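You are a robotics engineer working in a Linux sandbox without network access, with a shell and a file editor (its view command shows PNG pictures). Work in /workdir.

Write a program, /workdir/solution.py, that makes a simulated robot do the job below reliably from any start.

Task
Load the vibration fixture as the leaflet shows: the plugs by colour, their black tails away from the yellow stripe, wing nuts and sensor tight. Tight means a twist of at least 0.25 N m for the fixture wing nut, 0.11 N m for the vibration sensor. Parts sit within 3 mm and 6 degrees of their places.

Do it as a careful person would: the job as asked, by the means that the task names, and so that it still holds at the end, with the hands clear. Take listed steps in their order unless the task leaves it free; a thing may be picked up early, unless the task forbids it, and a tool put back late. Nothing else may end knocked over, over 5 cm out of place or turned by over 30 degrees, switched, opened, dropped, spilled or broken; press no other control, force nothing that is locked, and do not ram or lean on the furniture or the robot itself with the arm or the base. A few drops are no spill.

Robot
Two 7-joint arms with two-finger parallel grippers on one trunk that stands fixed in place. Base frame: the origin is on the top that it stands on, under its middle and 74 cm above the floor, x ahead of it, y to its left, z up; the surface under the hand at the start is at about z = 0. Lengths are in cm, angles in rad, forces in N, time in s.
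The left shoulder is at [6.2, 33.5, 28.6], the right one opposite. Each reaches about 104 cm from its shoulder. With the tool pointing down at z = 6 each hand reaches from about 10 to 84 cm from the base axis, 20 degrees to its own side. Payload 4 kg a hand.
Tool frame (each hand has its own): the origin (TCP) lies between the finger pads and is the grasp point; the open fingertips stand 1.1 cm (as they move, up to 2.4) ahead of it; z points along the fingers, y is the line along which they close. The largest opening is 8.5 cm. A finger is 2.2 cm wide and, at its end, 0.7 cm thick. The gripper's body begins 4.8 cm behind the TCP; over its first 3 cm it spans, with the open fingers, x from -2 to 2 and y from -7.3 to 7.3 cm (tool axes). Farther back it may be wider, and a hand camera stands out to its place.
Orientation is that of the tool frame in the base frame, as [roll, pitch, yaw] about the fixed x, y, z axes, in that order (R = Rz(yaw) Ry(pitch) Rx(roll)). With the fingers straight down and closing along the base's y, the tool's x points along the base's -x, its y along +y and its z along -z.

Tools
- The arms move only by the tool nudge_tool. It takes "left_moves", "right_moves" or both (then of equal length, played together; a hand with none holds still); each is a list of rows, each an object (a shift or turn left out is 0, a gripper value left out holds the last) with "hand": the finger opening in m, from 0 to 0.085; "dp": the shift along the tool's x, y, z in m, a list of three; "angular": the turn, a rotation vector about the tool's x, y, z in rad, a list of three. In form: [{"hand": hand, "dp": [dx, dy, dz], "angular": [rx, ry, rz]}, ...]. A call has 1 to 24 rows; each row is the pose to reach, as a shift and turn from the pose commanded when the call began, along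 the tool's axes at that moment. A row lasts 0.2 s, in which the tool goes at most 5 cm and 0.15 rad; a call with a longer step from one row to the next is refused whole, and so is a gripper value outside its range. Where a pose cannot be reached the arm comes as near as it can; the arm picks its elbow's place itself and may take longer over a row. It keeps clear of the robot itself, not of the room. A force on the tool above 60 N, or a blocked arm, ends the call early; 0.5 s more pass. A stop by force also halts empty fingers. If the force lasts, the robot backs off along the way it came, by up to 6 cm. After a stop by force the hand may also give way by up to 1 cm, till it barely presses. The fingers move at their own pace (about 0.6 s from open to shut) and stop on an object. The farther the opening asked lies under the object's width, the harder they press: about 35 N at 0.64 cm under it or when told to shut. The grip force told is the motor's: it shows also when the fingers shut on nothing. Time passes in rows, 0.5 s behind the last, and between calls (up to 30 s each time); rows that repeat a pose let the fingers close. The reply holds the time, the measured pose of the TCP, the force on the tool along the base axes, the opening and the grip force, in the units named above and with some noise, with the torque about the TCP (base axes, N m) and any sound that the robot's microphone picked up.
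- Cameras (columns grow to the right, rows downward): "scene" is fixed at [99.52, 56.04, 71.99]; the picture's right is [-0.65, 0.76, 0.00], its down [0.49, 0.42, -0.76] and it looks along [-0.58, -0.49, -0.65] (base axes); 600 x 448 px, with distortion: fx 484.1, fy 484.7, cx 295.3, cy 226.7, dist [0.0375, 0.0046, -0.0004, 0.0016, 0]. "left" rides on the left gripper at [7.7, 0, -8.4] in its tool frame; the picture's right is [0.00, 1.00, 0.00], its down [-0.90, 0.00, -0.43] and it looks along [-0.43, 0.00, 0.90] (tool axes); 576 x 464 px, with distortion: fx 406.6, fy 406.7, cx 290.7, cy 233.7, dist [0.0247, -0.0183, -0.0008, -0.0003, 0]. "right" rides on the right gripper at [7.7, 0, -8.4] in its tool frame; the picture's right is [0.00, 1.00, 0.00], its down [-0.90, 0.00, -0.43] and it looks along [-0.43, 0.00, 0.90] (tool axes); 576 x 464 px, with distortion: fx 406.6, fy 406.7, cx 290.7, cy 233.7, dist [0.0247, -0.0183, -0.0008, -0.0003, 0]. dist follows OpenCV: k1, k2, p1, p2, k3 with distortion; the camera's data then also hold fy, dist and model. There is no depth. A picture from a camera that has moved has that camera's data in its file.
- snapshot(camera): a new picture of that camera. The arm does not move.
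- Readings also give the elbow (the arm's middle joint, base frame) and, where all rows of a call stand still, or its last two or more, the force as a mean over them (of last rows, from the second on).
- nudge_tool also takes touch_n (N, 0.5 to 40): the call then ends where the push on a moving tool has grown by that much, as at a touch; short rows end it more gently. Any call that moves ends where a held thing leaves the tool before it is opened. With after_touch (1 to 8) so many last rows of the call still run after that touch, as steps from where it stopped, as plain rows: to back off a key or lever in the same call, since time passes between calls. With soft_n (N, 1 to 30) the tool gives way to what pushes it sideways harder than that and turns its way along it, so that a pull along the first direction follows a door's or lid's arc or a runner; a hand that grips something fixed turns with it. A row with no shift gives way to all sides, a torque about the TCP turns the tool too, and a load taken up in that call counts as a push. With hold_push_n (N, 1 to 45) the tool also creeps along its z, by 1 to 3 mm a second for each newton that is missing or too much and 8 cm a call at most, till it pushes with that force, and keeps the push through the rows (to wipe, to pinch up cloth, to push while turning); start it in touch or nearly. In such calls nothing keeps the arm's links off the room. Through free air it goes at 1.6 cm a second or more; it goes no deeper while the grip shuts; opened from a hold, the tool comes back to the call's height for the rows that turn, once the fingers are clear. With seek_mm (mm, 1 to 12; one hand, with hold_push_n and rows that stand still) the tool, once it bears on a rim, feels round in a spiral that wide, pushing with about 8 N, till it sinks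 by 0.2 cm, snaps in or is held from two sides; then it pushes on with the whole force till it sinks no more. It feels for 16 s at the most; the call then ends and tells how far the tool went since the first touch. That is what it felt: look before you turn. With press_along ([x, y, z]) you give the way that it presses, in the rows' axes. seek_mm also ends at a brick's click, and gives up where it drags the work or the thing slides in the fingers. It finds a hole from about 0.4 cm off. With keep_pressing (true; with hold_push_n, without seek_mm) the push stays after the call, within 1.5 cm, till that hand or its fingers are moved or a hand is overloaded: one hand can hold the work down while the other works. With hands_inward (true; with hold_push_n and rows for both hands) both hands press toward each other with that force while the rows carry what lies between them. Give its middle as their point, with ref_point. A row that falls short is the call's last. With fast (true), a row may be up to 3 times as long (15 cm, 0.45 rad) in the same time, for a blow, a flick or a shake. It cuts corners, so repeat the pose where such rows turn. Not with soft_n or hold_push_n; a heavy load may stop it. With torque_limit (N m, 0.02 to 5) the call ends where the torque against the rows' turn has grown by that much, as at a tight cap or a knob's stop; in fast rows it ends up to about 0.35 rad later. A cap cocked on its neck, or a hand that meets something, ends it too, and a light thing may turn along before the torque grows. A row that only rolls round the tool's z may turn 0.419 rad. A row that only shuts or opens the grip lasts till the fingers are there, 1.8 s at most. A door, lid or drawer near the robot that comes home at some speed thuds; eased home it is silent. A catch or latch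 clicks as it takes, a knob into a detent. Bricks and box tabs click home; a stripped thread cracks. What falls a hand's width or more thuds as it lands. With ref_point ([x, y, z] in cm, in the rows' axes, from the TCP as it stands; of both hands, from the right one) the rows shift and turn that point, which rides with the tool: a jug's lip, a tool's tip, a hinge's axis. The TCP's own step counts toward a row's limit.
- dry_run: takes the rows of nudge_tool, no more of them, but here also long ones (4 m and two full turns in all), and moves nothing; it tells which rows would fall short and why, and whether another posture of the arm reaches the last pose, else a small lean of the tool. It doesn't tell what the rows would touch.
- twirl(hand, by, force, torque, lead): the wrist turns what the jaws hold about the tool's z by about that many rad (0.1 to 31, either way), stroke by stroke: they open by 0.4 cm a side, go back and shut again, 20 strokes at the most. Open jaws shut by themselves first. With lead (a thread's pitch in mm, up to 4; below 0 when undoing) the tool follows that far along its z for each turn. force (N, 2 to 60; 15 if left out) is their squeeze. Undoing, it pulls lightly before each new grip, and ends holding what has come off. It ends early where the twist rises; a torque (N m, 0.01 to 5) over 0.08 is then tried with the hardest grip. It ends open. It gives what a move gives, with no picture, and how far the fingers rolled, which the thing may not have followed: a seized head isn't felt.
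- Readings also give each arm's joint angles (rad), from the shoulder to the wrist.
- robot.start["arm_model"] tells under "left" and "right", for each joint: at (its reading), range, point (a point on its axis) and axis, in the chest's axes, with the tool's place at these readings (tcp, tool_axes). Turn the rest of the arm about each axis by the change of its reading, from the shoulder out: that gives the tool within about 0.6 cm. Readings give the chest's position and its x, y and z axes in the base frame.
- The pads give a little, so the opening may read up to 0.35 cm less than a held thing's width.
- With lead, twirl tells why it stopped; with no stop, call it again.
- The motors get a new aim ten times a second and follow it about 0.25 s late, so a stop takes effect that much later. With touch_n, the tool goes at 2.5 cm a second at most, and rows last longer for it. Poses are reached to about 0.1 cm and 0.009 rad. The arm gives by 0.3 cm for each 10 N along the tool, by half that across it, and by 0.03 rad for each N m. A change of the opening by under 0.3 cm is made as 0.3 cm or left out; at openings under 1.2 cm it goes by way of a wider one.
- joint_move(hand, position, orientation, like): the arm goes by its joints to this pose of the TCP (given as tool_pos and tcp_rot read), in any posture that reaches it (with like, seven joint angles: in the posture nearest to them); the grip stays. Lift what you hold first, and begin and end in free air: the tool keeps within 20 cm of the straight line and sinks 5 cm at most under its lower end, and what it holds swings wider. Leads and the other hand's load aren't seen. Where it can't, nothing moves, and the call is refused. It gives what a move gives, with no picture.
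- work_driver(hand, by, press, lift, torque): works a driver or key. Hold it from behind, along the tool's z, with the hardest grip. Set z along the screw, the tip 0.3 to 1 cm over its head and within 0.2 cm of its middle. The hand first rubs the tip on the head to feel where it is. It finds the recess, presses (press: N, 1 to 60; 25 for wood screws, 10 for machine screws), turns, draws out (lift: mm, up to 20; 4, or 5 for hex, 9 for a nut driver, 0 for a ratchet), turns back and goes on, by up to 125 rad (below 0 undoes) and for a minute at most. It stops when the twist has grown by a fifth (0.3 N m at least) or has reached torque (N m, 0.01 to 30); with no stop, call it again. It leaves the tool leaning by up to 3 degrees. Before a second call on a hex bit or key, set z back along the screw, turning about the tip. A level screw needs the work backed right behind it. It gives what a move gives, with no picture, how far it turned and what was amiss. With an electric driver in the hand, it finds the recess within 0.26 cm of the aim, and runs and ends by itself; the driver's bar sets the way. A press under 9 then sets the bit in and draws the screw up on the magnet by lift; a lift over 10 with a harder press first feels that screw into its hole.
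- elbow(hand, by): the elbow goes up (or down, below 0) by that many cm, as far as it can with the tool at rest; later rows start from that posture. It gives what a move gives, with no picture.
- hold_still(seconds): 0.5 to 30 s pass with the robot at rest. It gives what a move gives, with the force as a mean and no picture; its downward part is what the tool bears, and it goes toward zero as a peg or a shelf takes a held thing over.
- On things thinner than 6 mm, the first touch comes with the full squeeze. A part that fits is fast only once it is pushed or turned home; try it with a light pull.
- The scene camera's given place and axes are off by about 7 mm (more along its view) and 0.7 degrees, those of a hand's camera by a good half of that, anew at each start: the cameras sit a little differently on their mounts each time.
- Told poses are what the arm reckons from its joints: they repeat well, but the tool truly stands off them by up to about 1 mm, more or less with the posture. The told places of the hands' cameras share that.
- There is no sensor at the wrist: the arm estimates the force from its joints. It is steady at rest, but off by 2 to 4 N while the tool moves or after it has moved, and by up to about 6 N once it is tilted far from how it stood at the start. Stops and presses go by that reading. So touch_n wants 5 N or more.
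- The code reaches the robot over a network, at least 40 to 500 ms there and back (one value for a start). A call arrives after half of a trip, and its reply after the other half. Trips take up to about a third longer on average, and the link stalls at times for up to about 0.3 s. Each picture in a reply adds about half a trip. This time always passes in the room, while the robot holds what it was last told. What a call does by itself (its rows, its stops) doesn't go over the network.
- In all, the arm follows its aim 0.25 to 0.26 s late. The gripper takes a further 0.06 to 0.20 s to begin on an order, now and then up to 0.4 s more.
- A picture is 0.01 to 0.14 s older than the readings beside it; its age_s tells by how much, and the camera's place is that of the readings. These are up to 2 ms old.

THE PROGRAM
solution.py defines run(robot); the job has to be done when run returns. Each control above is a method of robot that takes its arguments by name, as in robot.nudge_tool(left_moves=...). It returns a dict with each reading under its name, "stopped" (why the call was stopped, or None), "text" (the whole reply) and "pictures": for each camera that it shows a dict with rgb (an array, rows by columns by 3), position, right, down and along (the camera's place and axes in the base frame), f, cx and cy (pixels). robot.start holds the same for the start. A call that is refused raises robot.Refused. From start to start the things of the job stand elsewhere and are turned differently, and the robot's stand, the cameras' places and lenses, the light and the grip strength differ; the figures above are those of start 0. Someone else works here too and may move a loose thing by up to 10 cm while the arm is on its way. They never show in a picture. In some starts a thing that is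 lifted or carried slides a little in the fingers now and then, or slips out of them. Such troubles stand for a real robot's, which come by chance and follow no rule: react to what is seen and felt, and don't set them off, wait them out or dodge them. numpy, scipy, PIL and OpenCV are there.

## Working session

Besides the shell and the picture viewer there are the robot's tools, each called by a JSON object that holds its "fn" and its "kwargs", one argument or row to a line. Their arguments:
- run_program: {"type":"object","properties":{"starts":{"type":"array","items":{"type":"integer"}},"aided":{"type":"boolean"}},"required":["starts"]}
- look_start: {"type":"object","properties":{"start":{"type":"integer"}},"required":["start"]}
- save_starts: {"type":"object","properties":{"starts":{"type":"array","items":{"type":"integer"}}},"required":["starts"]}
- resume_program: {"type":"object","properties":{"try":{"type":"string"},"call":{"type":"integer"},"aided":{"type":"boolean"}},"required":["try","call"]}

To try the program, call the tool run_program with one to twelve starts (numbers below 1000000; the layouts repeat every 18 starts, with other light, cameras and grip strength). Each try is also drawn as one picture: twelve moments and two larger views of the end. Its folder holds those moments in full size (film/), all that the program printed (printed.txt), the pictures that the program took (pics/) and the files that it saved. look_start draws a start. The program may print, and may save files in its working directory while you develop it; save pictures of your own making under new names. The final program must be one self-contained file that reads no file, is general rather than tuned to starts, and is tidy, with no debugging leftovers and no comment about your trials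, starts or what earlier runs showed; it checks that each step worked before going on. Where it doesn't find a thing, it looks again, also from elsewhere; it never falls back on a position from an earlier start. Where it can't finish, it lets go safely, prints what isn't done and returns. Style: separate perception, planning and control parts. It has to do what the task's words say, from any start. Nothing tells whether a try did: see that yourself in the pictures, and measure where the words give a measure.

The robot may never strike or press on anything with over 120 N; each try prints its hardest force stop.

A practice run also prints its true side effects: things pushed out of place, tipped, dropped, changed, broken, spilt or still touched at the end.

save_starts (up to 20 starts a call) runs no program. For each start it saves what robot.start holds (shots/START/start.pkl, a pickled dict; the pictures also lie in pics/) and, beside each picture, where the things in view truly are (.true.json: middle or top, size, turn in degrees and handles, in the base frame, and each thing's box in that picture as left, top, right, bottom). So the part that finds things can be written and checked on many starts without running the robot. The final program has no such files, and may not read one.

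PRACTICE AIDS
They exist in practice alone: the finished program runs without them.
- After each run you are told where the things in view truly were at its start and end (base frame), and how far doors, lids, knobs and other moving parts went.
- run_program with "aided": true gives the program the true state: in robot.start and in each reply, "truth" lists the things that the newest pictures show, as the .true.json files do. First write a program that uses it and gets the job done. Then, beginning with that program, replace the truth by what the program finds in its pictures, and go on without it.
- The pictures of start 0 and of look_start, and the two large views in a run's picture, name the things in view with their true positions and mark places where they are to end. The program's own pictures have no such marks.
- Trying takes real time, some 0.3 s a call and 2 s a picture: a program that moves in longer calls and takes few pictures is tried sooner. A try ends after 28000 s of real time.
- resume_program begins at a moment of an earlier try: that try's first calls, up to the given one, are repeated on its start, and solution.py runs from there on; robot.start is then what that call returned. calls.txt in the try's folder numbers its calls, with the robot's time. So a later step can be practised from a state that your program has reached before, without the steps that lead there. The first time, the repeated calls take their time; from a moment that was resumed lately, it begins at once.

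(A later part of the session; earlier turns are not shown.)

```bash
cd /workdir && cat src/2c_scene.py
```

```text
KIT = {BASE: 1, LEAFLET: 1, SADDLE: 2, BAR: 1, **{shape: 2 for shape in PLUGS.values()}, SENSOR: 1, NUT: 2}
RECOGNISED = 0.5


def least_support(shape):
    """The support that a close picture gives to a true pose at the least; a nut's sides mirror the mat."""
    return 0.25 if shape is NUT else 0.5


class Scene:
    """What is known of the table: where the things of the kit are, and where the mat is."""

    def __init__(self):
        self.things, self.ground = [], Ground()

    def all(self, shape):
        return [thing for thing in self.things if thing.shape is shape]

    def besides(self, *left_out):
        return [thing for thing in self.things if thing not in left_out]

    @property
    def base(self):
        return self.all(BASE)[0]

    @property
    def stack(self):
        return [self.base] + [thing for thing in self.things if thing.mounted]

    def missing(self):
        return [shape for shape, count in KIT.items() if len(self.all(shape)) < count]

    def take_stock(self, views):
        """Looks in the pictures for what is missing of the kit."""
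        for view in views:
            self.ground.add(view)
        for shape in self.missing():
            if shape is LEAFLET:
                found = [self.ground.board(base.middle) for base in self.all(BASE)]
            else:
                rests = [rest for rest in shape.rests if rest in ('level', 'upright')]
                found = [thing for view in views for thing in find_on_mat(
                    [Clues(view, self.things)], shape, ground_point(view), 0.8 * view.eye[2], rests, count=3)]
            for thing in sorted(found, key=lambda thing: -thing.score):
                if thing.score > RECOGNISED and shape in self.missing() and not self.overlaps(thing):
                    self.things.append(thing)
                    self.ground.add_footprint(thing)

    def overlaps(self, thing):
        return any(thing.boxes.grown(-0.15).touches(other.boxes.grown(-0.15))
                   for other in self.besides(thing) if thing.shape is not LEAFLET)

    def sharpen(self, views):
        """Fits all things anew to the pictures that show them."""
        for thing in self.things:
            showing = [view for view in views if shown(view, thing) > (0.2 if thing.shape is LEAFLET else 0.9)]
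            if showing and thing.shape is not BASE:
                fitted = refine(showing, thing, self.besides(thing), 1.2)
                if fitted.support > 0.4:
                    thing.pose = fitted.pose

    def adopt(self, thing, found):
        """Gives a thing the pose of the best of some findings, if that is good enough; tells whether it was."""
        found = [guess for guess in found if guess.score > RECOGNISED and guess.support > least_support(thing.shape)]
        if not found:
            return False
        best = max(found, key=lambda guess: guess.score + 0.05 * (guess.floor[2, 2] > 0.99999))
        if thing.shape in BEAMS and best.pose[:3, 0] @ thing.pose[:3, 0] < 0:
            best.pose = best.pose @ about_z(PI)
        thing.pose, thing.rest, thing.score, thing.support = best.pose, best.rest, best.score, best.support
        return True

    def recognise(self, views, thing):
        """Measures a loose thing anew in close pictures; tells whether it is still about where it was."""
        clues = [Clues(view, self.besides(thing)) for view in views]
        if thing.on_mat:
            return self.adopt(thing, find_on_mat(clues, thing.shape, thing.middle, 3.0, thing.shape.rests))
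        return self.adopt(thing, [judged(refine(views, thing, self.besides(thing), 0.3, free=True), clues)])

    def relocate(self, views, thing, spot, seats):
        """Finds a missing thing near a spot in pictures from several sides; tells whether it did."""
        shape, clues = thing.shape, [Clues(view, self.things) for view in views]
        found = find_on_mat(clues, shape, spot, 16.0, shape.rests, count=2) + find_anyhow(clues, shape, spot, 16.0)
        found += [judged(refine(views, nearest_rest(shape, seat), self.things, 0.25), clues) for seat in seats]
        if self.adopt(thing, found):
            self.things.append(thing)
        return thing in self.things

    def fixture(self):
        """The base with all that is mounted on it, as one thing."""
        back = inverse(self.base.pose)
        solids = [solid.moved(back @ part.pose) for part in self.stack[1:] for solid in part.shape.solids]
        return Thing(Shape('fixture', BASE.solids + solids), self.base.pose)

    def track_fixture(self, view, search=False):
        """Corrects the fixture's pose by a picture; tells whether it was seen there."""
        fixture, others = self.fixture(), self.besides(*self.stack)
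        if search:
            found = find_on_mat([Clues(view, others)], fixture.shape, fixture.middle, 14.0, ['level'])
            fixture = found[0] if found else fixture
        fitted = refine([view], fixture, others, 0.25)
        self.base.support = fitted.support
        if fitted.support < 0.33:
            return False
        change = fitted.pose @ inverse(self.base.pose)
        for part in self.stack:
            part.pose = change @ part.pose
        return True

    def track_part(self, view, part):
        """Corrects the pose of a part on the fixture by a picture; tells whether it was seen there."""
        fitted = refine([view], part, self.besides(part), 0.25)
        part.support = fitted.support
        if fitted.support < 0.6 * least_support(part.shape) or coverage(view, fitted) < 0.45:
            return False
        part.pose = fitted.pose
        return True

    def track_turn(self, view, part):
        """Finds how a screwed-on part is turned on its stud."""
        guesses = [Thing(part.shape, part.pose @ about_z(angle), part.rest) for angle in np.arange(12) * PI / 12]
        best = max((refine([view], guess, self.besides(part), 0.1) for guess in guesses), key=lambda fit: fit.support)
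        part.pose, part.support = frame(place_of(part.pose), best.pose[:3, :3]), best.support

    def track_held(self, view, thing):
        """Corrects the pose of a thing in the fingers, where it may have slid; tells whether it was seen there."""
        pads, others = view.tool @ shift(z=1.5), self.besides(thing)
        spin = 0.1 if thing.shape is NUT else 0.02

        def fit(start, spread, reaches):
            def moved(change):
                return Thing(thing.shape, pads @ nudged(start, change) @ inverse(pads) @ thing.pose)

            change, support = fit_edges(lambda change: [(view, moved(change))], spread, reaches, others)
            return support * coverage(view, moved(change)), moved(change).pose

        merit, pose = fit(np.eye(4), (0.15, 0.06, 0.1, 0.01, 0.03, spin), (8, 5, 3, 2, 2))
        swing = 0.01 if thing.shape in THREADS else 0.12
        starts = [shift(x) for x in (0, -0.5, 0.5, -1, 1)] + [shift(z=0.4) @ about_y(k * swing / 2) for k in range(-2, 3)]
        slid = max((fit(start, (0.6, 0.06, 0.4, 0.01, swing, spin), (14, 8, 4, 2, 2)) for start in starts),
                   key=lambda result: result[0])
        if slid[0] > merit + (0.03 if thing.shape in BEAMS else 0.25):
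            merit, pose = slid
        thing.pose, thing.support = pose, merit
        return merit > 0.8 * least_support(thing.shape)
```

```bash
cd /workdir && cat src/3a_reach.py src/3b_plan.py
```

```text
# ======================================================================================
# Planning
# ======================================================================================

ROW_SHIFT, ROW_TURN = 4.0, 0.14


class Reach:
    """Kinematics of one arm with its elbow up."""

    def __init__(self, start, side):
        model = start['arm_model'][side]
        points = np.array(model['point']) + start['chest position']
        self.shoulder = points[1]
        self.upper, self.fore = np.linalg.norm(points[3] - points[1]), np.linalg.norm(points[5] - points[3])
        self.hand = np.linalg.norm(np.array(model['tcp']) + start['chest position'] - points[5])
        back, signs = np.eye(4), []
        for axis, angle in zip(unit(np.array(model['axis'])), model['at']):
            signs.append(np.sign((back[:3, :3] @ axis).sum()))
            back = back @ turn(-angle * axis)
        self.signs = np.array(signs)
        self.tool_at_zero = back[:3, :3] @ np.array(model['tool_axes']).T

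    def posture(self, tool):
        """Joint angles, elbow and wrist for a tool pose, or None where the arm can't take it."""
        wrist = place_of(tool) - self.hand * tool[:3, 2]
        x, y, z = wrist - self.shoulder
        out, span = np.hypot(x, y), np.sqrt(x * x + y * y + z * z)
        if not (26.0 < span < self.upper + self.fore - 1.2 and out > 16.0):
            return None
        azimuth = np.arctan2(y, x)
        bend = PI - np.arccos((self.upper ** 2 + self.fore ** 2 - span ** 2) / (2 * self.upper * self.fore))
        lean = np.arctan2(out, z) - np.arctan2(self.fore * np.sin(bend), self.upper + self.fore * np.cos(bend))
        rest = (about_z(azimuth) @ about_y(lean + bend))[:3, :3].T @ tool[:3, :3] @ self.tool_at_zero.T
        joints = np.array([azimuth, lean, 0, bend, np.arctan2(rest[1, 2], rest[0, 2]),
                           np.arccos(np.clip(rest[2, 2], -1, 1)), np.arctan2(rest[2, 1], -rest[2, 0])])
        if abs(azimuth) > 2.4 or abs(joints[4]) > 2.2 or not 0.2 < joints[5] < 1.97 or abs(joints[6]) > 2.97:
            return None
        elbow = self.shoulder + self.upper * apply(about_z(azimuth) @ about_y(lean), UP)
        return joints * self.signs, elbow, wrist

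    def strain(self, tool):
        """How near a reachable pose comes to the arm's limits: 0 is at ease."""
        joints = abs(self.posture(tool)[0])
        near = np.array([joints[6] - 2.4, 0.75 - joints[3], joints[3] - 2.2, 0.5 - joints[5], joints[5] - 1.7])
        return 4 * np.maximum(near, 0).sum()

    @staticmethod
    def forearm(elbow, wrist):
        along = unit(elbow - wrist)
        across = unit(np.cross(UP, along))
        return Boxes((elbow + wrist)[None] / 2, np.c_[along, across, np.cross(along, across)][None],
                     np.array([[np.linalg.norm(elbow - wrist) / 2, 5.0, 4.8]]))


def straight(start, goal, long_way=False, stride=ROW_SHIFT):
    """Evenly spaced poses after start up to goal; the tool's tilt and spin change separately."""
    tilts, spins = [], []
    for pose in (start, goal):
        axis = np.cross(-UP, pose[:3, 2])
        size = np.linalg.norm(axis)
        tilts.append(axis * (np.arctan2(size, -pose[2, 2]) / max(size, 1e-9)))
        spins.append(yaw_of(turn(-tilts[-1]) @ pose @ DOWN))
    tilt, spin, way = tilts[1] - tilts[0], wrap(spins[1] - spins[0]), place_of(goal) - place_of(start)
    if long_way:
        spin -= 2 * PI * np.sign(spin)
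    count = int(np.ceil(max(np.linalg.norm(way) / stride, (np.linalg.norm(tilt) + abs(spin)) / ROW_TURN, 1e-6)))
    return [frame(place_of(start) + way * k) @ turn(tilts[0] + tilt * k) @ about_z(spins[0] + spin * k) @ DOWN
            for k in np.arange(1, count + 1) / count]


class Space:
    """Where one arm may go among given obstacles, with its opening and what it holds."""

    def __init__(self, reach, obstacles, opening, load=None):
        self.reach, self.obstacles, self.load = reach, obstacles, load
        self.fingers, self.hand = finger_boxes(opening), hand_boxes(opening)

    def allows(self, tool, margin=0.0):
        posture = self.reach.posture(tool)
        if posture is None:
            return False
        hand = Boxes.join([self.hand.at(tool).grown(0.25), Reach.forearm(*posture[1:])])
        near = self.fingers.at(tool)
        if self.load is not None:
            near = Boxes.join([near, self.load.at(tool)])
        return (hand.lowest().min() > 0.5 + margin and near.lowest().min() > margin - 0.45
                and not Boxes.join([hand, near]).touches(self.obstacles, margin))

    def passable(self, start, poses, margin):
        """Whether the arm can follow the poses; less room is asked close to both ends."""
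        postures = [self.reach.posture(pose) for pose in poses]
        if any(posture is None for posture in postures):
            return False
        first = self.reach.posture(start)
        joints = [posture[0] for posture in ([first] if first else []) + postures]
        if len(joints) > 1 and abs(np.diff(joints, axis=0)).max() > 0.8:
            return False
        ends = np.array([place_of(start), place_of(poses[-1])])
        for before, pose in zip([start] + poses, poses):
            for probe in (straight(before, pose, stride=2.0) if place_of(pose)[2] < 22 else [pose]):
                from_ends = np.linalg.norm(ends[:, :2] - place_of(probe)[:2], axis=1).min()
                if not self.allows(probe, min(margin, 0.3 * from_ends)):
                    return False
        return True

    def route(self, start, goal, margin=1.0):
        """The lowest clear way between two poses, as a list of rows; None if there is none."""
        lifts = sorted(itertools.product((0, 4, 9, 16, 26, 36), repeat=2), key=sum)
        for detour in (False, True):
            for rise, fall in lifts:
                leave, arrive = raised(start, rise), raised(goal, fall)
                if (rise and not self.allows(leave)) or (fall and not self.allows(arrive)):
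                    continue
                for long_way in (False, True):
                    across = self.swept(leave, arrive, long_way) if detour else straight(leave, arrive, long_way)
                    poses = (straight(start, leave) if rise else []) + across + (straight(arrive, goal) if fall else [])
                    if self.passable(start, poses, margin):
                        return poses
        return None

    def swept(self, start, goal, long_way):
        """Like a straight way, but on an arc about the shoulder that leans toward the arm's easy working radius."""
        ends = np.array([complex(*(place_of(pose) - self.reach.shoulder)[:2]) for pose in (start, goal)])
        poses = straight(start, goal, long_way, ROW_SHIFT / 2)
        swept = []
        for k, pose in zip(np.arange(1, len(poses) + 1) / len(poses), poses):
            radius, azimuth = abs(ends) @ (1 - k, k), np.angle(ends) @ (1 - k, k)
            leeway = 0.2 * abs(ends[1] - ends[0])
            radius += np.clip(45 - radius, -leeway, leeway) * np.sin(PI * k)
            x, y = self.reach.shoulder[:2] + radius * np.array([np.cos(azimuth), np.sin(azimuth)])
            swept.append(frame((x, y, pose[2, 3]), pose[:3, :3]))
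        return swept


def looking_at(target, distance, yaw, slant=0.0):
    """Tool pose whose camera sees the target in mid picture; at slant 0 it looks straight down."""
    rotation = about_z(yaw) @ DOWN @ about_y(0.445 - slant)
    return frame(target) @ rotation @ frame(-apply(CAMERA_ON_TOOL, (0, 0, distance)))




def shows_whole(tool, thing):
    """Whether the hand's camera has all of a thing in its picture, and looks down on it steeply enough."""
    camera = tool @ CAMERA_ON_TOOL
    corners = apply(inverse(camera) @ thing.pose, thing.shape.corners)
    return bool((abs(corners[:, :2]) < (0.62, 0.5) * corners[:, 2:]).all()
                and unit(place_of(camera) - thing.middle)[2] > 0.75)
HOVER = 8.0
STAND_UP_TILT = {NUT: 0.47, SENSOR: 0.0}


@dataclass
class Thread:
    """How a part is screwed on."""
    stud: float  # the stud's height over the seat
    entry: float  # its height over its seat when the thread takes
    pitch: float
    strokes: tuple  # the angles after which the fingers can take it anew
    opening: float  # lets the fingers turn back around it
    stop_twist: float
    proof_twist: float


THREADS = {NUT: Thread(1.7, 0.8, 0.125, (PI, PI / 2), 4.6, 0.5, 0.4),
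           SENSOR: Thread(0.7, 0.3, 0.08, (PI, PI / 3), 3.3, 0.25, 0.22)}


def trial_offsets(shape):
    """Where to try a part, relative to its measured seat, one after the other."""
    if shape in THREADS:
        beside = [about_z(angle) @ shift(0.13) @ about_z(-angle) for angle in np.arange(6) * PI / 3]
    elif shape in BEAMS:
        beside = [shift(0.12), shift(-0.12), shift(y=0.12), shift(y=-0.12), about_z(0.013), about_z(-0.013)]
    else:
        beside = [shift(0.15), shift(-0.15)]
    return [np.eye(4)] * 2 + beside


@dataclass(eq=False)
class Grip:
    """A way to hold a resting part. An onward grip suits its next stage: standing it up, or mounting it."""
    name: tuple
    tool: np.ndarray  # in the frame of the floor under the part
    holds: np.ndarray  # the part in the tool frame
    width: float
    opening: float
    cost: float
    onward: bool
    by_tips: bool = False


def make_grip(resting, point, facing, pitch, roll, width, opening, depth, cost, onward):
    """A grip whose fingertips reach a depth beyond a point, but stay off the floor.

    The camera looks in from the side that facing names; a positive pitch raises it.
    """
    tool = frame(point) @ about_z(facing + PI) @ DOWN @ about_y(pitch) @ about_x(roll) @ shift(z=depth - fingertip(width))
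    lowest = min(finger_boxes(gap).at(tool).lowest().min() for gap in (width, opening))
    tool = tool @ shift(z=min(lowest - 0.17, 0) / -tool[2, 2])
    return Grip((point[0], facing, pitch, roll, width), tool, inverse(tool) @ resting, width, opening,
                cost + abs(roll) * 2, onward)


def beam_grips(shape):
    width, resting = (SADDLE_WIDTH if shape is SADDLE else BAR_WIDTH), shape.rests['level']
    offsets = {2.3: 0.0, 0.0: 0.4, -2.3: 0.8, 4.6: 1.0, -4.6: 1.2, 6.3: 1.5, -6.3: 1.5}
    leans = [(pitch, 0) for pitch in (0.17, 0.35, 0.0, 0.52, -0.25, -0.52)] + [(0.17, 0.1), (0.17, -0.1)]
    for facing, offset, (pitch, roll) in itertools.product((0, PI), offsets, leans):
        yield make_grip(resting, (offset * np.cos(facing), 0, 0.6), facing, pitch, roll, width, width + 1.3, 0.6,
                        offsets[offset] + 2 * abs(pitch - 0.17) + 2 * bool(roll),
                        abs(offset) < 3 and -0.1 < pitch < 0.4 and not roll)


def plug_grips(shape):
    resting = shape.rests['level']
    body, _, axis = place_of(resting)
    for facing, lean, roll in itertools.product((PI, 0), (0, 0.25, 0.5, -0.25), (0, 0.3, -0.3)):
        pitch = -lean * np.cos(facing)
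        tail = body + 3.55 + 1.4 * max(-lean, 0)
        yield make_grip(resting, (tail, 0, axis), facing, pitch, roll, PLUG_TAIL, 3.0, 0.8,
                        2 * abs(lean) + 0.2 * (facing == 0), abs(lean) < 0.3)
    for facing, pitch in itertools.product((0, PI), (0, 0.25, -0.25, 0.5, -0.5)):
        yield make_grip(resting, (body, 0, axis), facing, pitch, 0, PLUG_WIDTH, 4.0, 0.8, abs(pitch), False)
    for facing, lean, roll in itertools.product((0, PI), (0, 0.25), (0, 0.3, -0.3)):
        yield make_grip(resting, (body - 3.2, 0, axis), facing, lean * np.cos(facing), roll, PLUG_TAIL, 3.0, 0.8,
                        1 + lean, False)


def upright_grips(shape):
    width, facings = (NUT_BODY, 2) if shape is NUT else (SENSOR_FLATS, 6)
    for facing, pitch in itertools.product(np.arange(facings) * 2 * PI / facings, (0, 0.35, -0.35)):
        yield make_grip(shape.rests['upright'], (0, 0, 0.6), facing, pitch, 0, width, 3.3, 0.6, abs(pitch), pitch == 0)


def lying_sensor_grips():
    resting = SENSOR.rests['level']
    foot = resting[0, 3]
    for facing, pitch in ((PI, PI / 4), (0, -PI / 4)):
        yield make_grip(resting, (foot + 1.57, 0, 0.93), facing, pitch, 0, SENSOR_BODY, 3.3, 0.05, 0.5 * (pitch < 0), True)
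    for facing, pitch, roll in itertools.product((0, PI), (0, 0.3, -0.3), (0, 0.2, -0.2)):
        yield make_grip(resting, (foot + 2.15, 0, 0.93), facing, pitch, roll, SENSOR_BODY, 3.3, 0.8, abs(pitch), False)


def lying_nut_grips(rest):
    """From wing tip to wing tip, the low finger on the low wing; or from foot to wing tops, to move it."""
    likely = {'rolled left': 0.11, 'rolled right': -0.11}.get(rest, 0.0)
    ahead = {'nose down': 0.9, 'inverted': 0.0}.get(rest, 1.0)
    for facing, pitch, roll in itertools.product((0, PI), (0, 0.25, -0.25), (0.0, 0.11, -0.11)):
        rolled = shift(z=NUT_BODY / 2) @ about_x(roll) @ shift(z=-NUT_BODY / 2)
        tool = (rolled @ shift(0.5 if pitch else ahead) @ about_z(facing + PI) @ DOWN @ about_y(pitch)
                @ shift(z=-fingertip(NUT_SPAN)))
        tool = raised(tool, -finger_boxes(NUT_SPAN).at(tool).lowest().min())
        holds = inverse(tool) @ rolled @ NUT.rests['level']
        yield Grip((facing, pitch, roll), tool, holds, NUT_SPAN, 4.6, 3.5 * (roll != likely) + 6 * abs(pitch),
                   facing == pitch == 0, by_tips=True)
    for facing, pitch in itertools.product((PI / 2, -PI / 2), (0, 0.3, -0.3)):
        yield make_grip(NUT.rests[rest], (-0.1, 0, 0.85), facing, pitch, 0, 1.85, 3.4, 0.8, 3 + abs(pitch), False)


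@lru_cache(maxsize=None)
def grips(shape, rest):
    if rest == 'upright':
        return list(upright_grips(shape))
    if shape in STAND_UP_TILT:
        return list(lying_nut_grips(rest) if shape is NUT else lying_sensor_grips())
    return list(beam_grips(shape) if shape in BEAMS else plug_grips(shape))


@dataclass(eq=False)
class Transfer:
    """One pick and place: onto the seat, or else onto the mat, where a given outcome is expected."""
    thing: Thing
    arm: object
    grip: Grip
    goal: np.ndarray
    cost: float
    outcome: Thing = None
    stroke: float = 0.0

    @property
    def pick(self):
        return self.thing.floor @ self.grip.tool

    @property
    def hover(self):
        return self.pick @ shift(z=-HOVER)

    @property
    def place(self):
        return self.goal @ inverse(self.grip.holds)

    @property
    def in_place(self):
        """Whether the part is already on its stud, and only has to be screwed down."""
        return self.stroke > 0 and apart(self.thing.pose, self.goal)[0] < 0.01

    @property
    def lift(self):
        """How far the part is lifted straight up; one that has fallen has to clear the fixture."""
        return 3.0 if self.thing.on_mat else max(3.0, STUD_TOP + 0.7 - self.thing.boxes.lowest().min())

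    @property
    def lead(self):
        """From how high over its goal the part is lowered."""
        if self.outcome is None and self.thing.shape in BEAMS:
            return STUD_TOP + 1.5 - self.goal[2, 3]
        return 3.5


class Planner:
    """Chooses the arm, the grip and, where one grip can't do it all, the spot for putting a part down between."""

    def __init__(self, scene, arms):
        self.scene, self.arms = scene, arms

    def obstacles(self, without=None):
        return Boxes.join([TRUNK] + [thing.boxes.grown(0.8 if thing.shape is LEAFLET else 0.0)
                                     for thing in self.scene.besides(without)])

    def space(self, arm, opening, without=None, holds=None):
        load = None if without is None or holds is None else without.shape.boxes.at(holds)
        return Space(arm.reach, self.obstacles(without), opening, load)

    def effort(self, space, tools, margin):
        """What it costs an arm to take these poses one after the other: infinite if it can't."""
        if not all(space.allows(tool, margin) for tool in tools):
            return np.inf
        rolls = [space.reach.posture(tool)[0][6] for tool in tools]
        if abs(np.diff(rolls)).max() > 1.5:
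            return np.inf
        return max(space.reach.strain(tool) for tool in tools) + 0.7 * (not space.allows(tools[0], 0.8))

    def pick_effort(self, space, grip, thing):
        tool = thing.floor @ grip.tool
        if grip.by_tips and thing.floor[2, 2] < 0.99:
            return np.inf
        return self.effort(space, [tool, tool @ shift(z=-3), tool @ shift(z=-HOVER), raised(tool, 5)],
                           0.2 if thing.on_mat else 0.0)

    def place_effort(self, space, grip, goal):
        tool = goal @ inverse(grip.holds)
        return self.effort(space, [tool, raised(tool, 5), tool @ shift(z=-5)], 0.4)

    def mount_effort(self, space, grip, seat, stroke):
        tool = seat @ inverse(grip.holds)
        tools = [tool @ about_z(angle) for angle in np.arange(stroke + 0.2, 0, -0.3) if stroke]
        tools += [tool, raised(tool, 3), raised(tool, max(STUD_TOP + 2 - seat[2, 3], 6))]
        return self.effort(space, tools, 0.05) + (1.5 if 0 < stroke < PI else 0)

    def spots(self, thing, resting):
        """Poses of a thing on open mat, the nearest and most open first."""
        points = self.scene.ground.points[::8, ::8].reshape(-1, 3)
        points = points[self.scene.ground.room(points) > 5]
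        boxes = self.obstacles(thing)
        outside = abs(np.einsum('nbi,bij->nbj', points[:, None] - boxes.centres, boxes.axes)) - boxes.halves
        clear = np.linalg.norm(np.maximum(outside, 0), axis=2).min(1)
        ways = np.linalg.norm(points - thing.middle, axis=1) + 0.5 * np.linalg.norm(points - self.scene.base.middle, axis=1)
        for point in points[np.argsort(ways - 5 * np.minimum(clear, 10))[:120]]:
            floors = [frame(point) @ about_z(yaw) for yaw in np.arange(12) * PI / 6]
            yield [floor for floor in floors if self.is_open(thing.shape, floor @ resting, boxes)]

    def is_open(self, shape, pose, obstacles):
        return (self.scene.ground.room(apply(pose, shape.corners[::3])).min() > 2.5
                and not shape.boxes.at(pose).touches(obstacles, 2.0))

    def plan(self, thing, seats):
        """The next transfer that brings a thing nearer to one of its equivalent seats, or None."""
        shape = thing.shape
        spaces = lru_cache(maxsize=None)(lambda arm, opening: self.space(arm, opening, thing))
        picks = []
        for arm, grip in itertools.product(self.arms, grips(shape, thing.rest)):
            cost = self.pick_effort(spaces(arm, grip.opening), grip, thing)
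            if cost < np.inf:
                distance, angle = apart(arm.aim, thing.floor @ grip.tool @ shift(z=-HOVER))
                cost += grip.cost + 2 * thing.failed_grips.count(grip.name) + min(0.1 * distance + angle, 1.0)
                picks.append((arm, grip, cost))
        onward = [pick for pick in picks if pick[1].onward]
        if shape in STAND_UP_TILT and thing.rest != 'upright':
            direct = self.via_mat(thing, onward * thing.on_mat, spaces, 'upright', self.followers(shape, 'upright'))
            followers = self.followers(shape, 'level')
        else:
            thread = THREADS.get(shape)
            endings = {(arm, grip): [
                (self.mount_effort(spaces(arm, thread.opening if thread else grip.opening), grip, seat, stroke), seat, stroke)
                for seat in seats for stroke in (thread.strokes if thread else [0])]
                for arm, grip in itertools.product(self.arms, grips(shape, thing.rest)) if grip.onward}
            transfers = [Transfer(thing, arm, grip, seat, cost + more, stroke=stroke)
                         for arm, grip, cost in onward for more, seat, stroke in endings[arm, grip]]
            direct = self.first_passable([transfer for transfer in transfers if thing.on_mat or transfer.in_place])
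            followers = [(arm, [grip], grip.cost + min(end[0] for end in ends))
                         for (arm, grip), ends in endings.items()]
        if direct and (direct.cost < 4.0 or direct.in_place):
            return direct
        staged = self.via_mat(thing, picks, spaces, 'upright' if thing.rest == 'upright' else 'level', followers)
        if staged:
            staged.cost += 3.0 + len(thing.stopovers)
        return min(filter(None, (direct, staged)), key=lambda transfer: transfer.cost, default=None)

    def followers(self, shape, rest):
        """Who may take a part on from the mat: an arm, the grips that it may need, and the cost."""
        onward = [grip for grip in grips(shape, rest) if grip.onward]
        if shape is NUT and rest != 'upright':
            return [(arm, onward, 0.0) for arm in self.arms]
        return [(arm, [grip], grip.cost) for arm in self.arms for grip in onward]

    def via_mat(self, thing, picks, spaces, rest, followers):
        """The best transfer to a nearby spot on the mat where the thing rests as asked, and a follower can take it."""
        shape = thing.shape
        picks, followers = [sorted([way for way in ways if way[2] < np.inf], key=lambda way: way[2])[:12]
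                            for ways in (picks, followers)]
        resting = released = shape.rests[rest]
        if rest == 'upright' != thing.rest:
            resting, released = tipped(0), shape.grounded(tipped(STAND_UP_TILT[shape]))
        options, workable = [], 0
        for rank, floors in enumerate(self.spots(thing, released) if picks and followers else ()):
            known = len(options)
            for floor in floors:
                outcome = Thing(shape, floor @ resting, rest)
                later = min(cost + max(self.pick_effort(spaces(arm, grip.opening), grip, outcome) for grip in needed)
                            for arm, needed, cost in followers)
                later += sum(np.linalg.norm(place_of(floor) - used) < 3 for used in thing.stopovers)
                for arm, grip, cost in picks if later < np.inf else ():
                    transfer = Transfer(thing, arm, grip, floor @ released, 0.0, outcome)
                    transfer.cost = (cost + later + 0.03 * rank + 0.1 * apart(transfer.pick, transfer.place)[1]
                                     + self.place_effort(spaces(arm, grip.opening + 0.6), grip, transfer.goal))
                    if transfer.cost < np.inf and self.over_mat(transfer.place):
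                        options.append(transfer)
            workable += len(options) > known
            if workable >= 6:
                break
        return self.first_passable(options)

    def over_mat(self, tool):
        """Whether a low, slanting hand stays over ground that was seen to be free."""
        along = apply(tool, [(0, 0, -back) for back in (10, 20, 30)])
        return bool(((self.scene.ground.room(along) > 3) | (along[:, 2] > 17)).all())

    def first_passable(self, transfers):
        """The cheapest transfer whose arm finds a way to the thing and on to the goal."""
        @lru_cache(maxsize=None)
        def gets_there(arm, grip, thing):
            return bool(self.space(arm, grip.opening).route(arm.aim, thing.floor @ grip.tool @ shift(z=-HOVER)))

        tries = 0
        for transfer in sorted(transfers, key=lambda transfer: transfer.cost):
            if transfer.cost < np.inf and tries < 12 and gets_there(transfer.arm, transfer.grip, transfer.thing):
                space = self.space(transfer.arm, transfer.grip.width, transfer.thing, transfer.grip.holds)
                start, goal = raised(transfer.pick, transfer.lift), raised(transfer.place, transfer.lead)
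                if transfer.in_place or space.route(start, goal):
                    return transfer
                tries += 1
        return None

    def outlook(self, transfer):
        """Where the arm looks at a thing before gripping it: best on the grip's line of approach."""
        arm, thing, pick = transfer.arm, transfer.thing, transfer.pick
        space = self.space(arm, transfer.grip.opening)
        upright = frame(place_of(pick)) @ about_z(np.arctan2(-pick[0, 1], pick[1, 1])) @ DOWN
        options = [tool @ shift(z=-back) for back in (HOVER, 11, 14, 18) for tool in (pick, upright)]
        options = [tool for tool in options if shows_whole(tool, thing) and space.allows(tool, 0.2)]
        options += self.viewpoints(arm, thing.middle, 20 + thing.shape.radius)[:4]
        return next((tool for tool in options if space.route(tool, transfer.hover) and space.route(arm.aim, tool)),
                    transfer.hover)

    def viewpoints(self, arm, target, distance, turned=0.0, slanted=0.0):
        """Tool poses from which the arm's camera sees a point; first the easy ones that are turned and slanted as asked."""
        space = self.space(arm, 8.5)
        inward = np.arctan2(*(arm.reach.shoulder - target)[1::-1])
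        options = [(looking_at(target, distance + 8 * slant, inward + turned + yaw, slant),
                    abs(slant - slanted) + (0.2 + slanted / 2) * abs(yaw))
                   for slant in (0.0, 0.2, 0.35, 0.5) for yaw in (0, 0.8, -0.8, 1.6, -1.6, 2.4, -2.4)]
        options = [(tool, cost + arm.reach.strain(tool)) for tool, cost in options if space.allows(tool, 2.0)]
        return [tool for tool, _ in sorted(options, key=lambda option: option[1])]
```

```bash
cd /workdir && cat src/4a_arm.py src/4b_work.py
```

```text
# ======================================================================================
# Control
# ======================================================================================

class Trouble(Exception):
    """A step did not work."""


class Slipped(Exception):
    """What the hand held has left it."""


class Arm:
    """One arm with its gripper and camera; keeps track of the commanded pose (its aim)."""

    def __init__(self, robot, side):
        self.robot, self.side = robot, side
        self.reach = Reach(robot.start, side)
        self.reply = robot.start
        self.aim = self.pose
        self.mount = np.eye(4)
        self.load, self.holds = None, None

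    def reading(self, name):
        return np.array(self.reply[f'{self.side}_{name}'], float)

    @property
    def pose(self):
        return frame(self.reading('tool_pos'), Rotation.from_euler('xyz', self.reading('tcp_rot')).as_matrix())

    @property
    def width(self):
        return float(self.reading('width'))

    def accept(self, reply, goal, trust=0.0):
        """Takes note of a move's reply; returns why the move ended short of its goal, or None.

        Rows count from the commanded pose, which isn't told: so the aim moves some way (trust) toward the reading.
        """
        self.reply, stopped = reply, reply['stopped']
        distance, angle = apart(goal, self.pose)
        if not stopped and (distance > 0.5 or angle > 0.06):
            stopped = 'fell short'
        miss = np.r_[place_of(self.pose) - place_of(goal), rotation_vector(self.pose @ inverse(goal))]
        self.aim = self.pose if stopped else nudged(goal, trust * miss * (1, 1, 1, 0.6, 0.6, 0.6))
        if self.load is not None:
            self.load.pose = self.aim @ self.holds
            if 'left the tool' in (stopped or '') or self.width < 0.3:
                raise Slipped(f'the {self.load.shape.name} slipped out of the fingers')
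        return stopped

    def play(self, steps, goal, opening=None, trust=0.0, **options):
        """One call of rows, each a shift and a rotation vector from the present aim."""
        rows = [{'dp': (np.array(way) / 100).tolist(), 'angular': [float(part) for part in spin]} for way, spin in steps]
        if opening is not None:
            rows[0]['hand'] = float(np.clip(opening, 0, 8.5)) / 100
        return self.accept(self.robot.nudge_tool(**{f'{self.side}_moves': rows}, **options), goal, trust)

    def follow(self, poses, opening=None, **options):
        """Moves through the poses; returns why it stopped early, or None."""
        for part in np.array_split(poses, np.ceil(len(poses) / 24)):
            steps = [inverse(self.aim) @ pose for pose in part]
            stopped = self.play([(place_of(step), rotation_vector(step)) for step in steps], part[-1], opening, **options)
            if stopped:
                return stopped
        return None

    def move(self, goal, opening=None, stride=ROW_SHIFT):
        return self.follow(straight(self.aim, goal, stride=stride), opening)

    def feel(self, goal, force=6.0):
        """Moves slowly toward the goal till it touches something; returns how much of the way is left."""
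        start = self.aim
        poses = straight(start, goal, stride=0.5)
        stopped = self.follow(poses, touch_n=force)
        way = place_of(goal) - place_of(start)
        left = (place_of(goal) - place_of(self.aim)) @ unit(way)
        if stopped and "row's line" in stopped:
            self.aim = frame(-left * unit(way)) @ goal
        return left

    def roll(self, angle, step, sink=0.0, **options):
        """Turns about the tool's axis while sinking along it."""
        count = int(np.ceil(abs(angle) / step))
        steps = [((0, 0, sink * k), (0, 0, angle * k)) for k in np.arange(1, count + 1) / count]
        return self.play(steps, self.aim @ shift(z=sink) @ about_z(angle), **options)

    def grip(self, opening):
        self.follow([self.aim] * 2, opening)

    def release(self, opening):
        self.load = None
        self.grip(opening)

    def swing_to(self, goal):
        """Goes by the joints to a pose in free air, ending with the elbow up."""
        return self.accept(self.robot.joint_move(
            hand=self.side, position=place_of(goal).tolist(), like=self.reach.posture(goal)[0].tolist(),
            orientation=Rotation.from_matrix(goal[:3, :3]).as_euler('xyz').tolist()), goal)

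    def raise_elbow(self):
        posture = self.reach.posture(self.aim)
        if posture is not None and posture[1][2] - self.reading('elbow')[2] > 3:
            self.accept(self.robot.elbow(hand=self.side, by=float(posture[1][2] - self.reading('elbow')[2])), self.aim)

    def look(self):
        """A picture with the arm at rest."""
        self.follow([self.aim])
        return View(self.robot.snapshot(camera=self.side)['pictures'][self.side], self.pose, self.width, self.mount)


SURVEY = {'left': [(72, 16), (54, 28), (42, 8), (24, 26), (18, 2)],
          'right': [(20, -22), (30, -50), (42, -28), (66, -6)]}
SAFE_HEIGHT = 38.0


class Worker:
    """The skills of the two arms: looking round, picking, putting down, mounting and screwing."""

    def __init__(self, robot):
        self.robot = robot
        self.arms = [Arm(robot, 'left'), Arm(robot, 'right')]
        self.scene = Scene()
        self.planner = Planner(self.scene, self.arms)
        self.active = None

    # Moving about

    def rest_pose(self, arm):
        outward = np.sign(arm.reach.shoulder[1])
        return shift(30, 55 * outward, 42) @ about_z(PI + 0.73 * outward) @ DOWN

    def clear_away(self):
        """Takes both hands up and out of the way."""
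        for arm in self.arms:
            arm.move(raised(arm.aim, max(42 - arm.aim[2, 3], 0)))
            arm.swing_to(self.rest_pose(arm))

    def park(self):
        if self.active is not None:
            self.travel(self.active, self.rest_pose(self.active), 8.5)
            self.active = None

    def travel(self, arm, goal, opening=None):
        """Brings an arm to a pose by a clear way, after parking the other."""
        if arm is not self.active:
            self.park()
            self.active = arm
        for attempt in range(4):
            space = self.planner.space(arm, max(arm.width, opening or 0), arm.load, arm.holds)
            poses = space.route(arm.aim, goal)
            stopped = arm.follow(poses, opening, trust=min(0.3 + 0.1 * len(poses), 0.8)) if poses else 'no clear way'
            if not stopped:
                arm.raise_elbow()
                return
            if attempt or stopped != 'fell short':
                self.withdraw(arm)
        raise Trouble(f'the {arm.side} arm could not get to its place ({stopped})')

    def withdraw(self, arm):
        """Lifts the hand clear, toward the shoulder where it must, and swings the arm to its rest."""
        inward = unit((arm.reach.shoulder - place_of(arm.aim)) * (1, 1, 0))
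        for height in (min(arm.aim[2, 3] + 10, SAFE_HEIGHT), SAFE_HEIGHT):
            lifted = [frame(inward * way) @ raised(arm.aim, max(height - arm.aim[2, 3], 0)) for way in range(0, 25, 3)]
            arm.move(next((pose for pose in lifted if arm.reach.posture(pose)), lifted[0]))
        arm.swing_to(self.rest_pose(arm))

    # Looking round

    def view_of(self, arm, target, distance, turned=0.0, slanted=0.0):
        """A list with one picture of a spot, or an empty one if the arm can't get a look at it."""
        for tool in self.planner.viewpoints(arm, np.r_[target[:2], 0], distance, turned, slanted)[:4]:
            if self.planner.space(arm, 8.5, arm.load, arm.holds).route(arm.aim, tool):
                with suppress(Trouble):
                    self.travel(arm, tool, None if arm.load else 8.5)
                    return [arm.look()]
        return []

    def survey(self, round_number):
        """Pictures of the whole table; each further round looks from other places."""
        offset = np.array([(0, 0), (7, 7), (-7, -7)][round_number % 3])
        views = {arm: [view for spot in SURVEY[arm.side] for view in self.view_of(arm, spot + offset, 50, round_number)]
                 for arm in self.arms}
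        self.scene.take_stock(sum(views.values(), []))
        return views

    def get_bearings(self):
        """Finds the kit, and how each camera sits on its hand."""
        views = {arm: [] for arm in self.arms}
        for round_number in range(3):
            for arm, more in self.survey(round_number).items():
                views[arm] += more
            if not self.scene.missing():
                break
        if {BASE, LEAFLET} & set(self.scene.missing()):
            raise Trouble('the fixture base or the leaflet was not found')
        for arm in reversed(self.arms):
            self.calibrate(arm)
            for view in views[arm]:
                view.remount(arm.mount)
        self.scene.sharpen(sum(views.values(), []))

    def calibrate(self, arm):
        base, space = self.scene.base, self.planner.space(arm, 8.5)
        inward = np.arctan2(*(arm.reach.shoulder - base.middle)[1::-1])
        views = []
        for yaw, height, aside in ((-2, 24, 0), (0, 26, 7), (0, 24, 0), (0, 26, -7), (1, 17, 0), (2, 24, 0)):
            tool = raised(frame(place_of(base.pose)), height) @ about_z(inward + yaw) @ DOWN @ shift(y=aside)
            if space.allows(tool, 1.0):
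                self.travel(arm, tool, 8.5)
                views.append(arm.look())
        support = 0.0
        if len(views) > 3:
            arm.mount, support = calibrate(views, base, self.scene.besides(base))
        if support < 0.5:
            raise Trouble(f'the {arm.side} camera could not be calibrated on the fixture base')

    def search(self, arm, thing, seats=()):
        """Looks for a thing that was moved or has fallen: from three sides, then all over the table."""
        self.scene.things.remove(thing)
        lookers = sorted(self.arms, key=lambda other: other is not arm)
        for looker, (spot, distance) in itertools.product(lookers, ((thing.middle, 32), (self.scene.base.middle, 40))):
            views = [view for turned, slanted in ((0, 0), (1.8, 0.5), (-1.8, 0.5))
                     for view in self.view_of(looker, spot, distance, turned, slanted)]
            if len(views) > 1 and self.scene.relocate(views, thing, spot, seats):
                return
        for round_number in range(3):
            if thing.shape in self.scene.missing():
                self.survey(round_number)

    def inspect(self, arm, thing):
        """Measures a loose thing from the hand's present pose; tells whether it is still about where it was."""
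        views, expected = [arm.look()], thing.middle
        if thing.shape is NUT or not thing.on_mat:
            space = self.planner.space(arm, arm.width)
            for tool in [tool for tool in (arm.aim @ shift(y=4), arm.aim @ shift(y=-4)) if space.allows(tool, 0.5)][:1]:
                arm.move(tool)
                views.append(arm.look())
        if self.scene.recognise(views, thing):
            return True
        self.search(arm, thing)
        return thing in self.scene.things and np.linalg.norm(thing.middle - expected) < 0.5

    # Picking and putting down

    def pick(self, transfer):
        """Grips a thing from the hover above it and lifts it; tells whether it is in the hand."""
        arm, grip, thing, tool, lift = transfer.arm, transfer.grip, transfer.thing, transfer.pick, transfer.lift
        self.travel(arm, tool @ shift(z=-3.2), grip.opening)
        if grip.by_tips:
            reached = 0.3 < arm.feel(raised(tool, -0.9)) < 1.1
            arm.move(raised(arm.aim, -0.02))
        else:
            reached = arm.feel(tool) < 0.25
        if reached:
            arm.grip(grip.width - 0.6 if grip.by_tips else 0)
        if reached and -0.3 < arm.width - grip.width < 0.35:
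            beside = place_of(inverse(arm.pose) @ tool) * (not grip.by_tips)
            arm.holds = shift(beside[0], 0, beside[2]) @ grip.holds
            if thing.on_mat:
                arm.load = thing
                arm.move(raised(arm.aim, lift), stride=1.5)
                return True
            if transfer.in_place:
                arm.load = thing
                arm.feel(raised(arm.aim, -0.6))
                return True
            if self.work_free(arm, thing, lift):
                return True
        arm.release(grip.opening)
        arm.move(arm.aim @ shift(z=-HOVER))
        return False

    def work_free(self, arm, thing, lift):
        """Lifts a fallen part with care; tells whether it came free."""
        start, arm.load = arm.aim, thing
        if arm.feel(raised(start, lift), 20.0) < 0.5:
            return True
        arm.feel(start)
        return False

    def put_down(self, transfer):
        """Sets what the hand holds on the mat, lets go and backs off."""
        arm, thing, grip = transfer.arm, transfer.thing, transfer.grip
        place = transfer.goal @ inverse(arm.holds)
        self.travel(arm, raised(place, transfer.lead))
        arm.feel(raised(place, -0.8), 5.0)
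        arm.release(grip.opening + 0.6)
        arm.move(raised(arm.aim, 5))
        thing.pose, thing.rest, thing.failed_grips = transfer.outcome.pose, transfer.outcome.rest, []
        thing.stopovers.append(place_of(thing.floor))

    def let_go(self, arm):
        """Sets down what the hand holds on whatever is right under it."""
        opening = arm.width + 1.3
        with suppress(Slipped):
            arm.feel(raised(arm.aim, -0.5 - arm.load.boxes.lowest().min()), 5.0)
        arm.release(opening)
        arm.move(raised(arm.aim, 8))

    # Mounting

    def sight(self, transfer, seat):
        """Carries the part over its seat, and measures the fixture and the part's place in the fingers."""
        arm, thing = transfer.arm, transfer.thing
        for _ in range(3):
            self.travel(arm, raised(seat(), transfer.lead) @ inverse(arm.holds))
            view = arm.look()
            thing.pose = view.tool @ arm.holds
            if not self.scene.track_held(view, thing):
                raise Trouble(f'the {thing.shape.name} is not seen in the fingers')
            arm.holds = inverse(view.tool) @ thing.pose
            if self.scene.track_fixture(view):
                return view
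            for far_view in self.view_of(arm, self.scene.base.middle, 45):
                self.scene.track_fixture(far_view, search=True)
        raise Trouble('the fixture is not seen where it was')

    def align(self, arm, pose):
        """Brings the held part down to a pose, again and again till the arm's readings put it there."""
        tool, half_length = pose @ inverse(arm.holds), STUD_X if arm.load.shape in BEAMS else 0.0
        for attempt in range(4):
            if attempt:
                arm.move(raised(tool, 0.6))
            arm.follow(straight(arm.aim, tool, stride=0.6) + [tool], trust=0.7)
            reached = arm.pose @ arm.holds
            miss, twist = (place_of(pose) - place_of(reached))[:2], wrap(yaw_of(pose) - yaw_of(reached))
            if np.linalg.norm(miss) + abs(twist) * half_length < 0.06 + 0.004 * half_length + 0.015 * attempt:
                return

    def slide_on(self, arm, seat):
        """Lowers a saddle or the bar over both studs; tells whether it got down to its seat."""
        self.align(arm, raised(seat, STUD_TOP + 0.5 - seat[2, 3]))
        goal = raised(seat, -0.5) @ inverse(arm.holds)
        for force in (6.0, 10.0, 14.0):
            arm.feel(goal, force)
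            height = arm.load.pose[2, 3]
            if height < seat[2, 3] + 0.3:
                return True
            if height > STUD_TOP - 0.5:
                break
        return False

    def lay_in(self, arm, seat):
        """Lowers a plug into its pocket; tells whether it got down between the ribs."""
        self.align(arm, raised(seat, 1.4))
        return arm.feel(raised(seat, -0.05) @ inverse(arm.holds), 5.0) < 0.65

    def start_on(self, arm, seat):
        """Sets a nut or the sensor on its stud; tells whether the stud went into it."""
        thread = THREADS[arm.load.shape]
        self.align(arm, raised(seat, thread.stud + 0.6))
        touched = arm.feel(raised(seat, thread.entry - 0.5) @ inverse(arm.holds)) > 0.1
        return touched and arm.load.pose[2, 3] < seat[2, 3] + (thread.entry + thread.stud) / 2

    def screw_down(self, arm, seat, stroke):
        """Turns a started part stroke by stroke; tells whether it became tight."""
        shape, holds = arm.load.shape, arm.holds
        thread, arm.load = THREADS[shape], None
        centred = frame(place_of(arm.pose @ holds), arm.aim[:3, :3])
        arm.move(raised(arm.aim, 0.1))
        lowest, sink = (seat @ inverse(holds))[2, 3], thread.pitch * stroke / (2 * PI)
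        for number in range(int((thread.entry + 0.5) / sink)):
            start, left = arm.aim, stroke
            step = 0.4 if (number + 3) * sink < thread.entry else 0.2
            while left > 0.03 and arm.roll(left, step, np.clip(arm.aim[2, 3] - lowest, 0, sink * left / stroke),
                                           torque_limit=thread.stop_twist):
                if self.proves_tight(arm, thread):
                    return True
                left = stroke - apart(start, arm.aim)[1]
            arm.grip(thread.opening)
            arm.roll(-stroke, 0.4)
            arm.move(raised(centred, arm.aim[2, 3] - centred[2, 3]))
            arm.grip(NUT_SPAN - 0.7 if shape is NUT and stroke < PI and number % 2 == 0 else 0)
            if arm.width < 1.0:
                break
        return False

    def proves_tight(self, arm, thread):
        """Takes a fresh grip, so that no twist is left in the arm, and tries whether the part resists the proof twist."""
        squeeze = arm.width - 0.7
        arm.grip(thread.opening)
        arm.grip(squeeze)
        return 'torque' in (arm.roll(0.45, 0.05, torque_limit=thread.proof_twist) or '')
```

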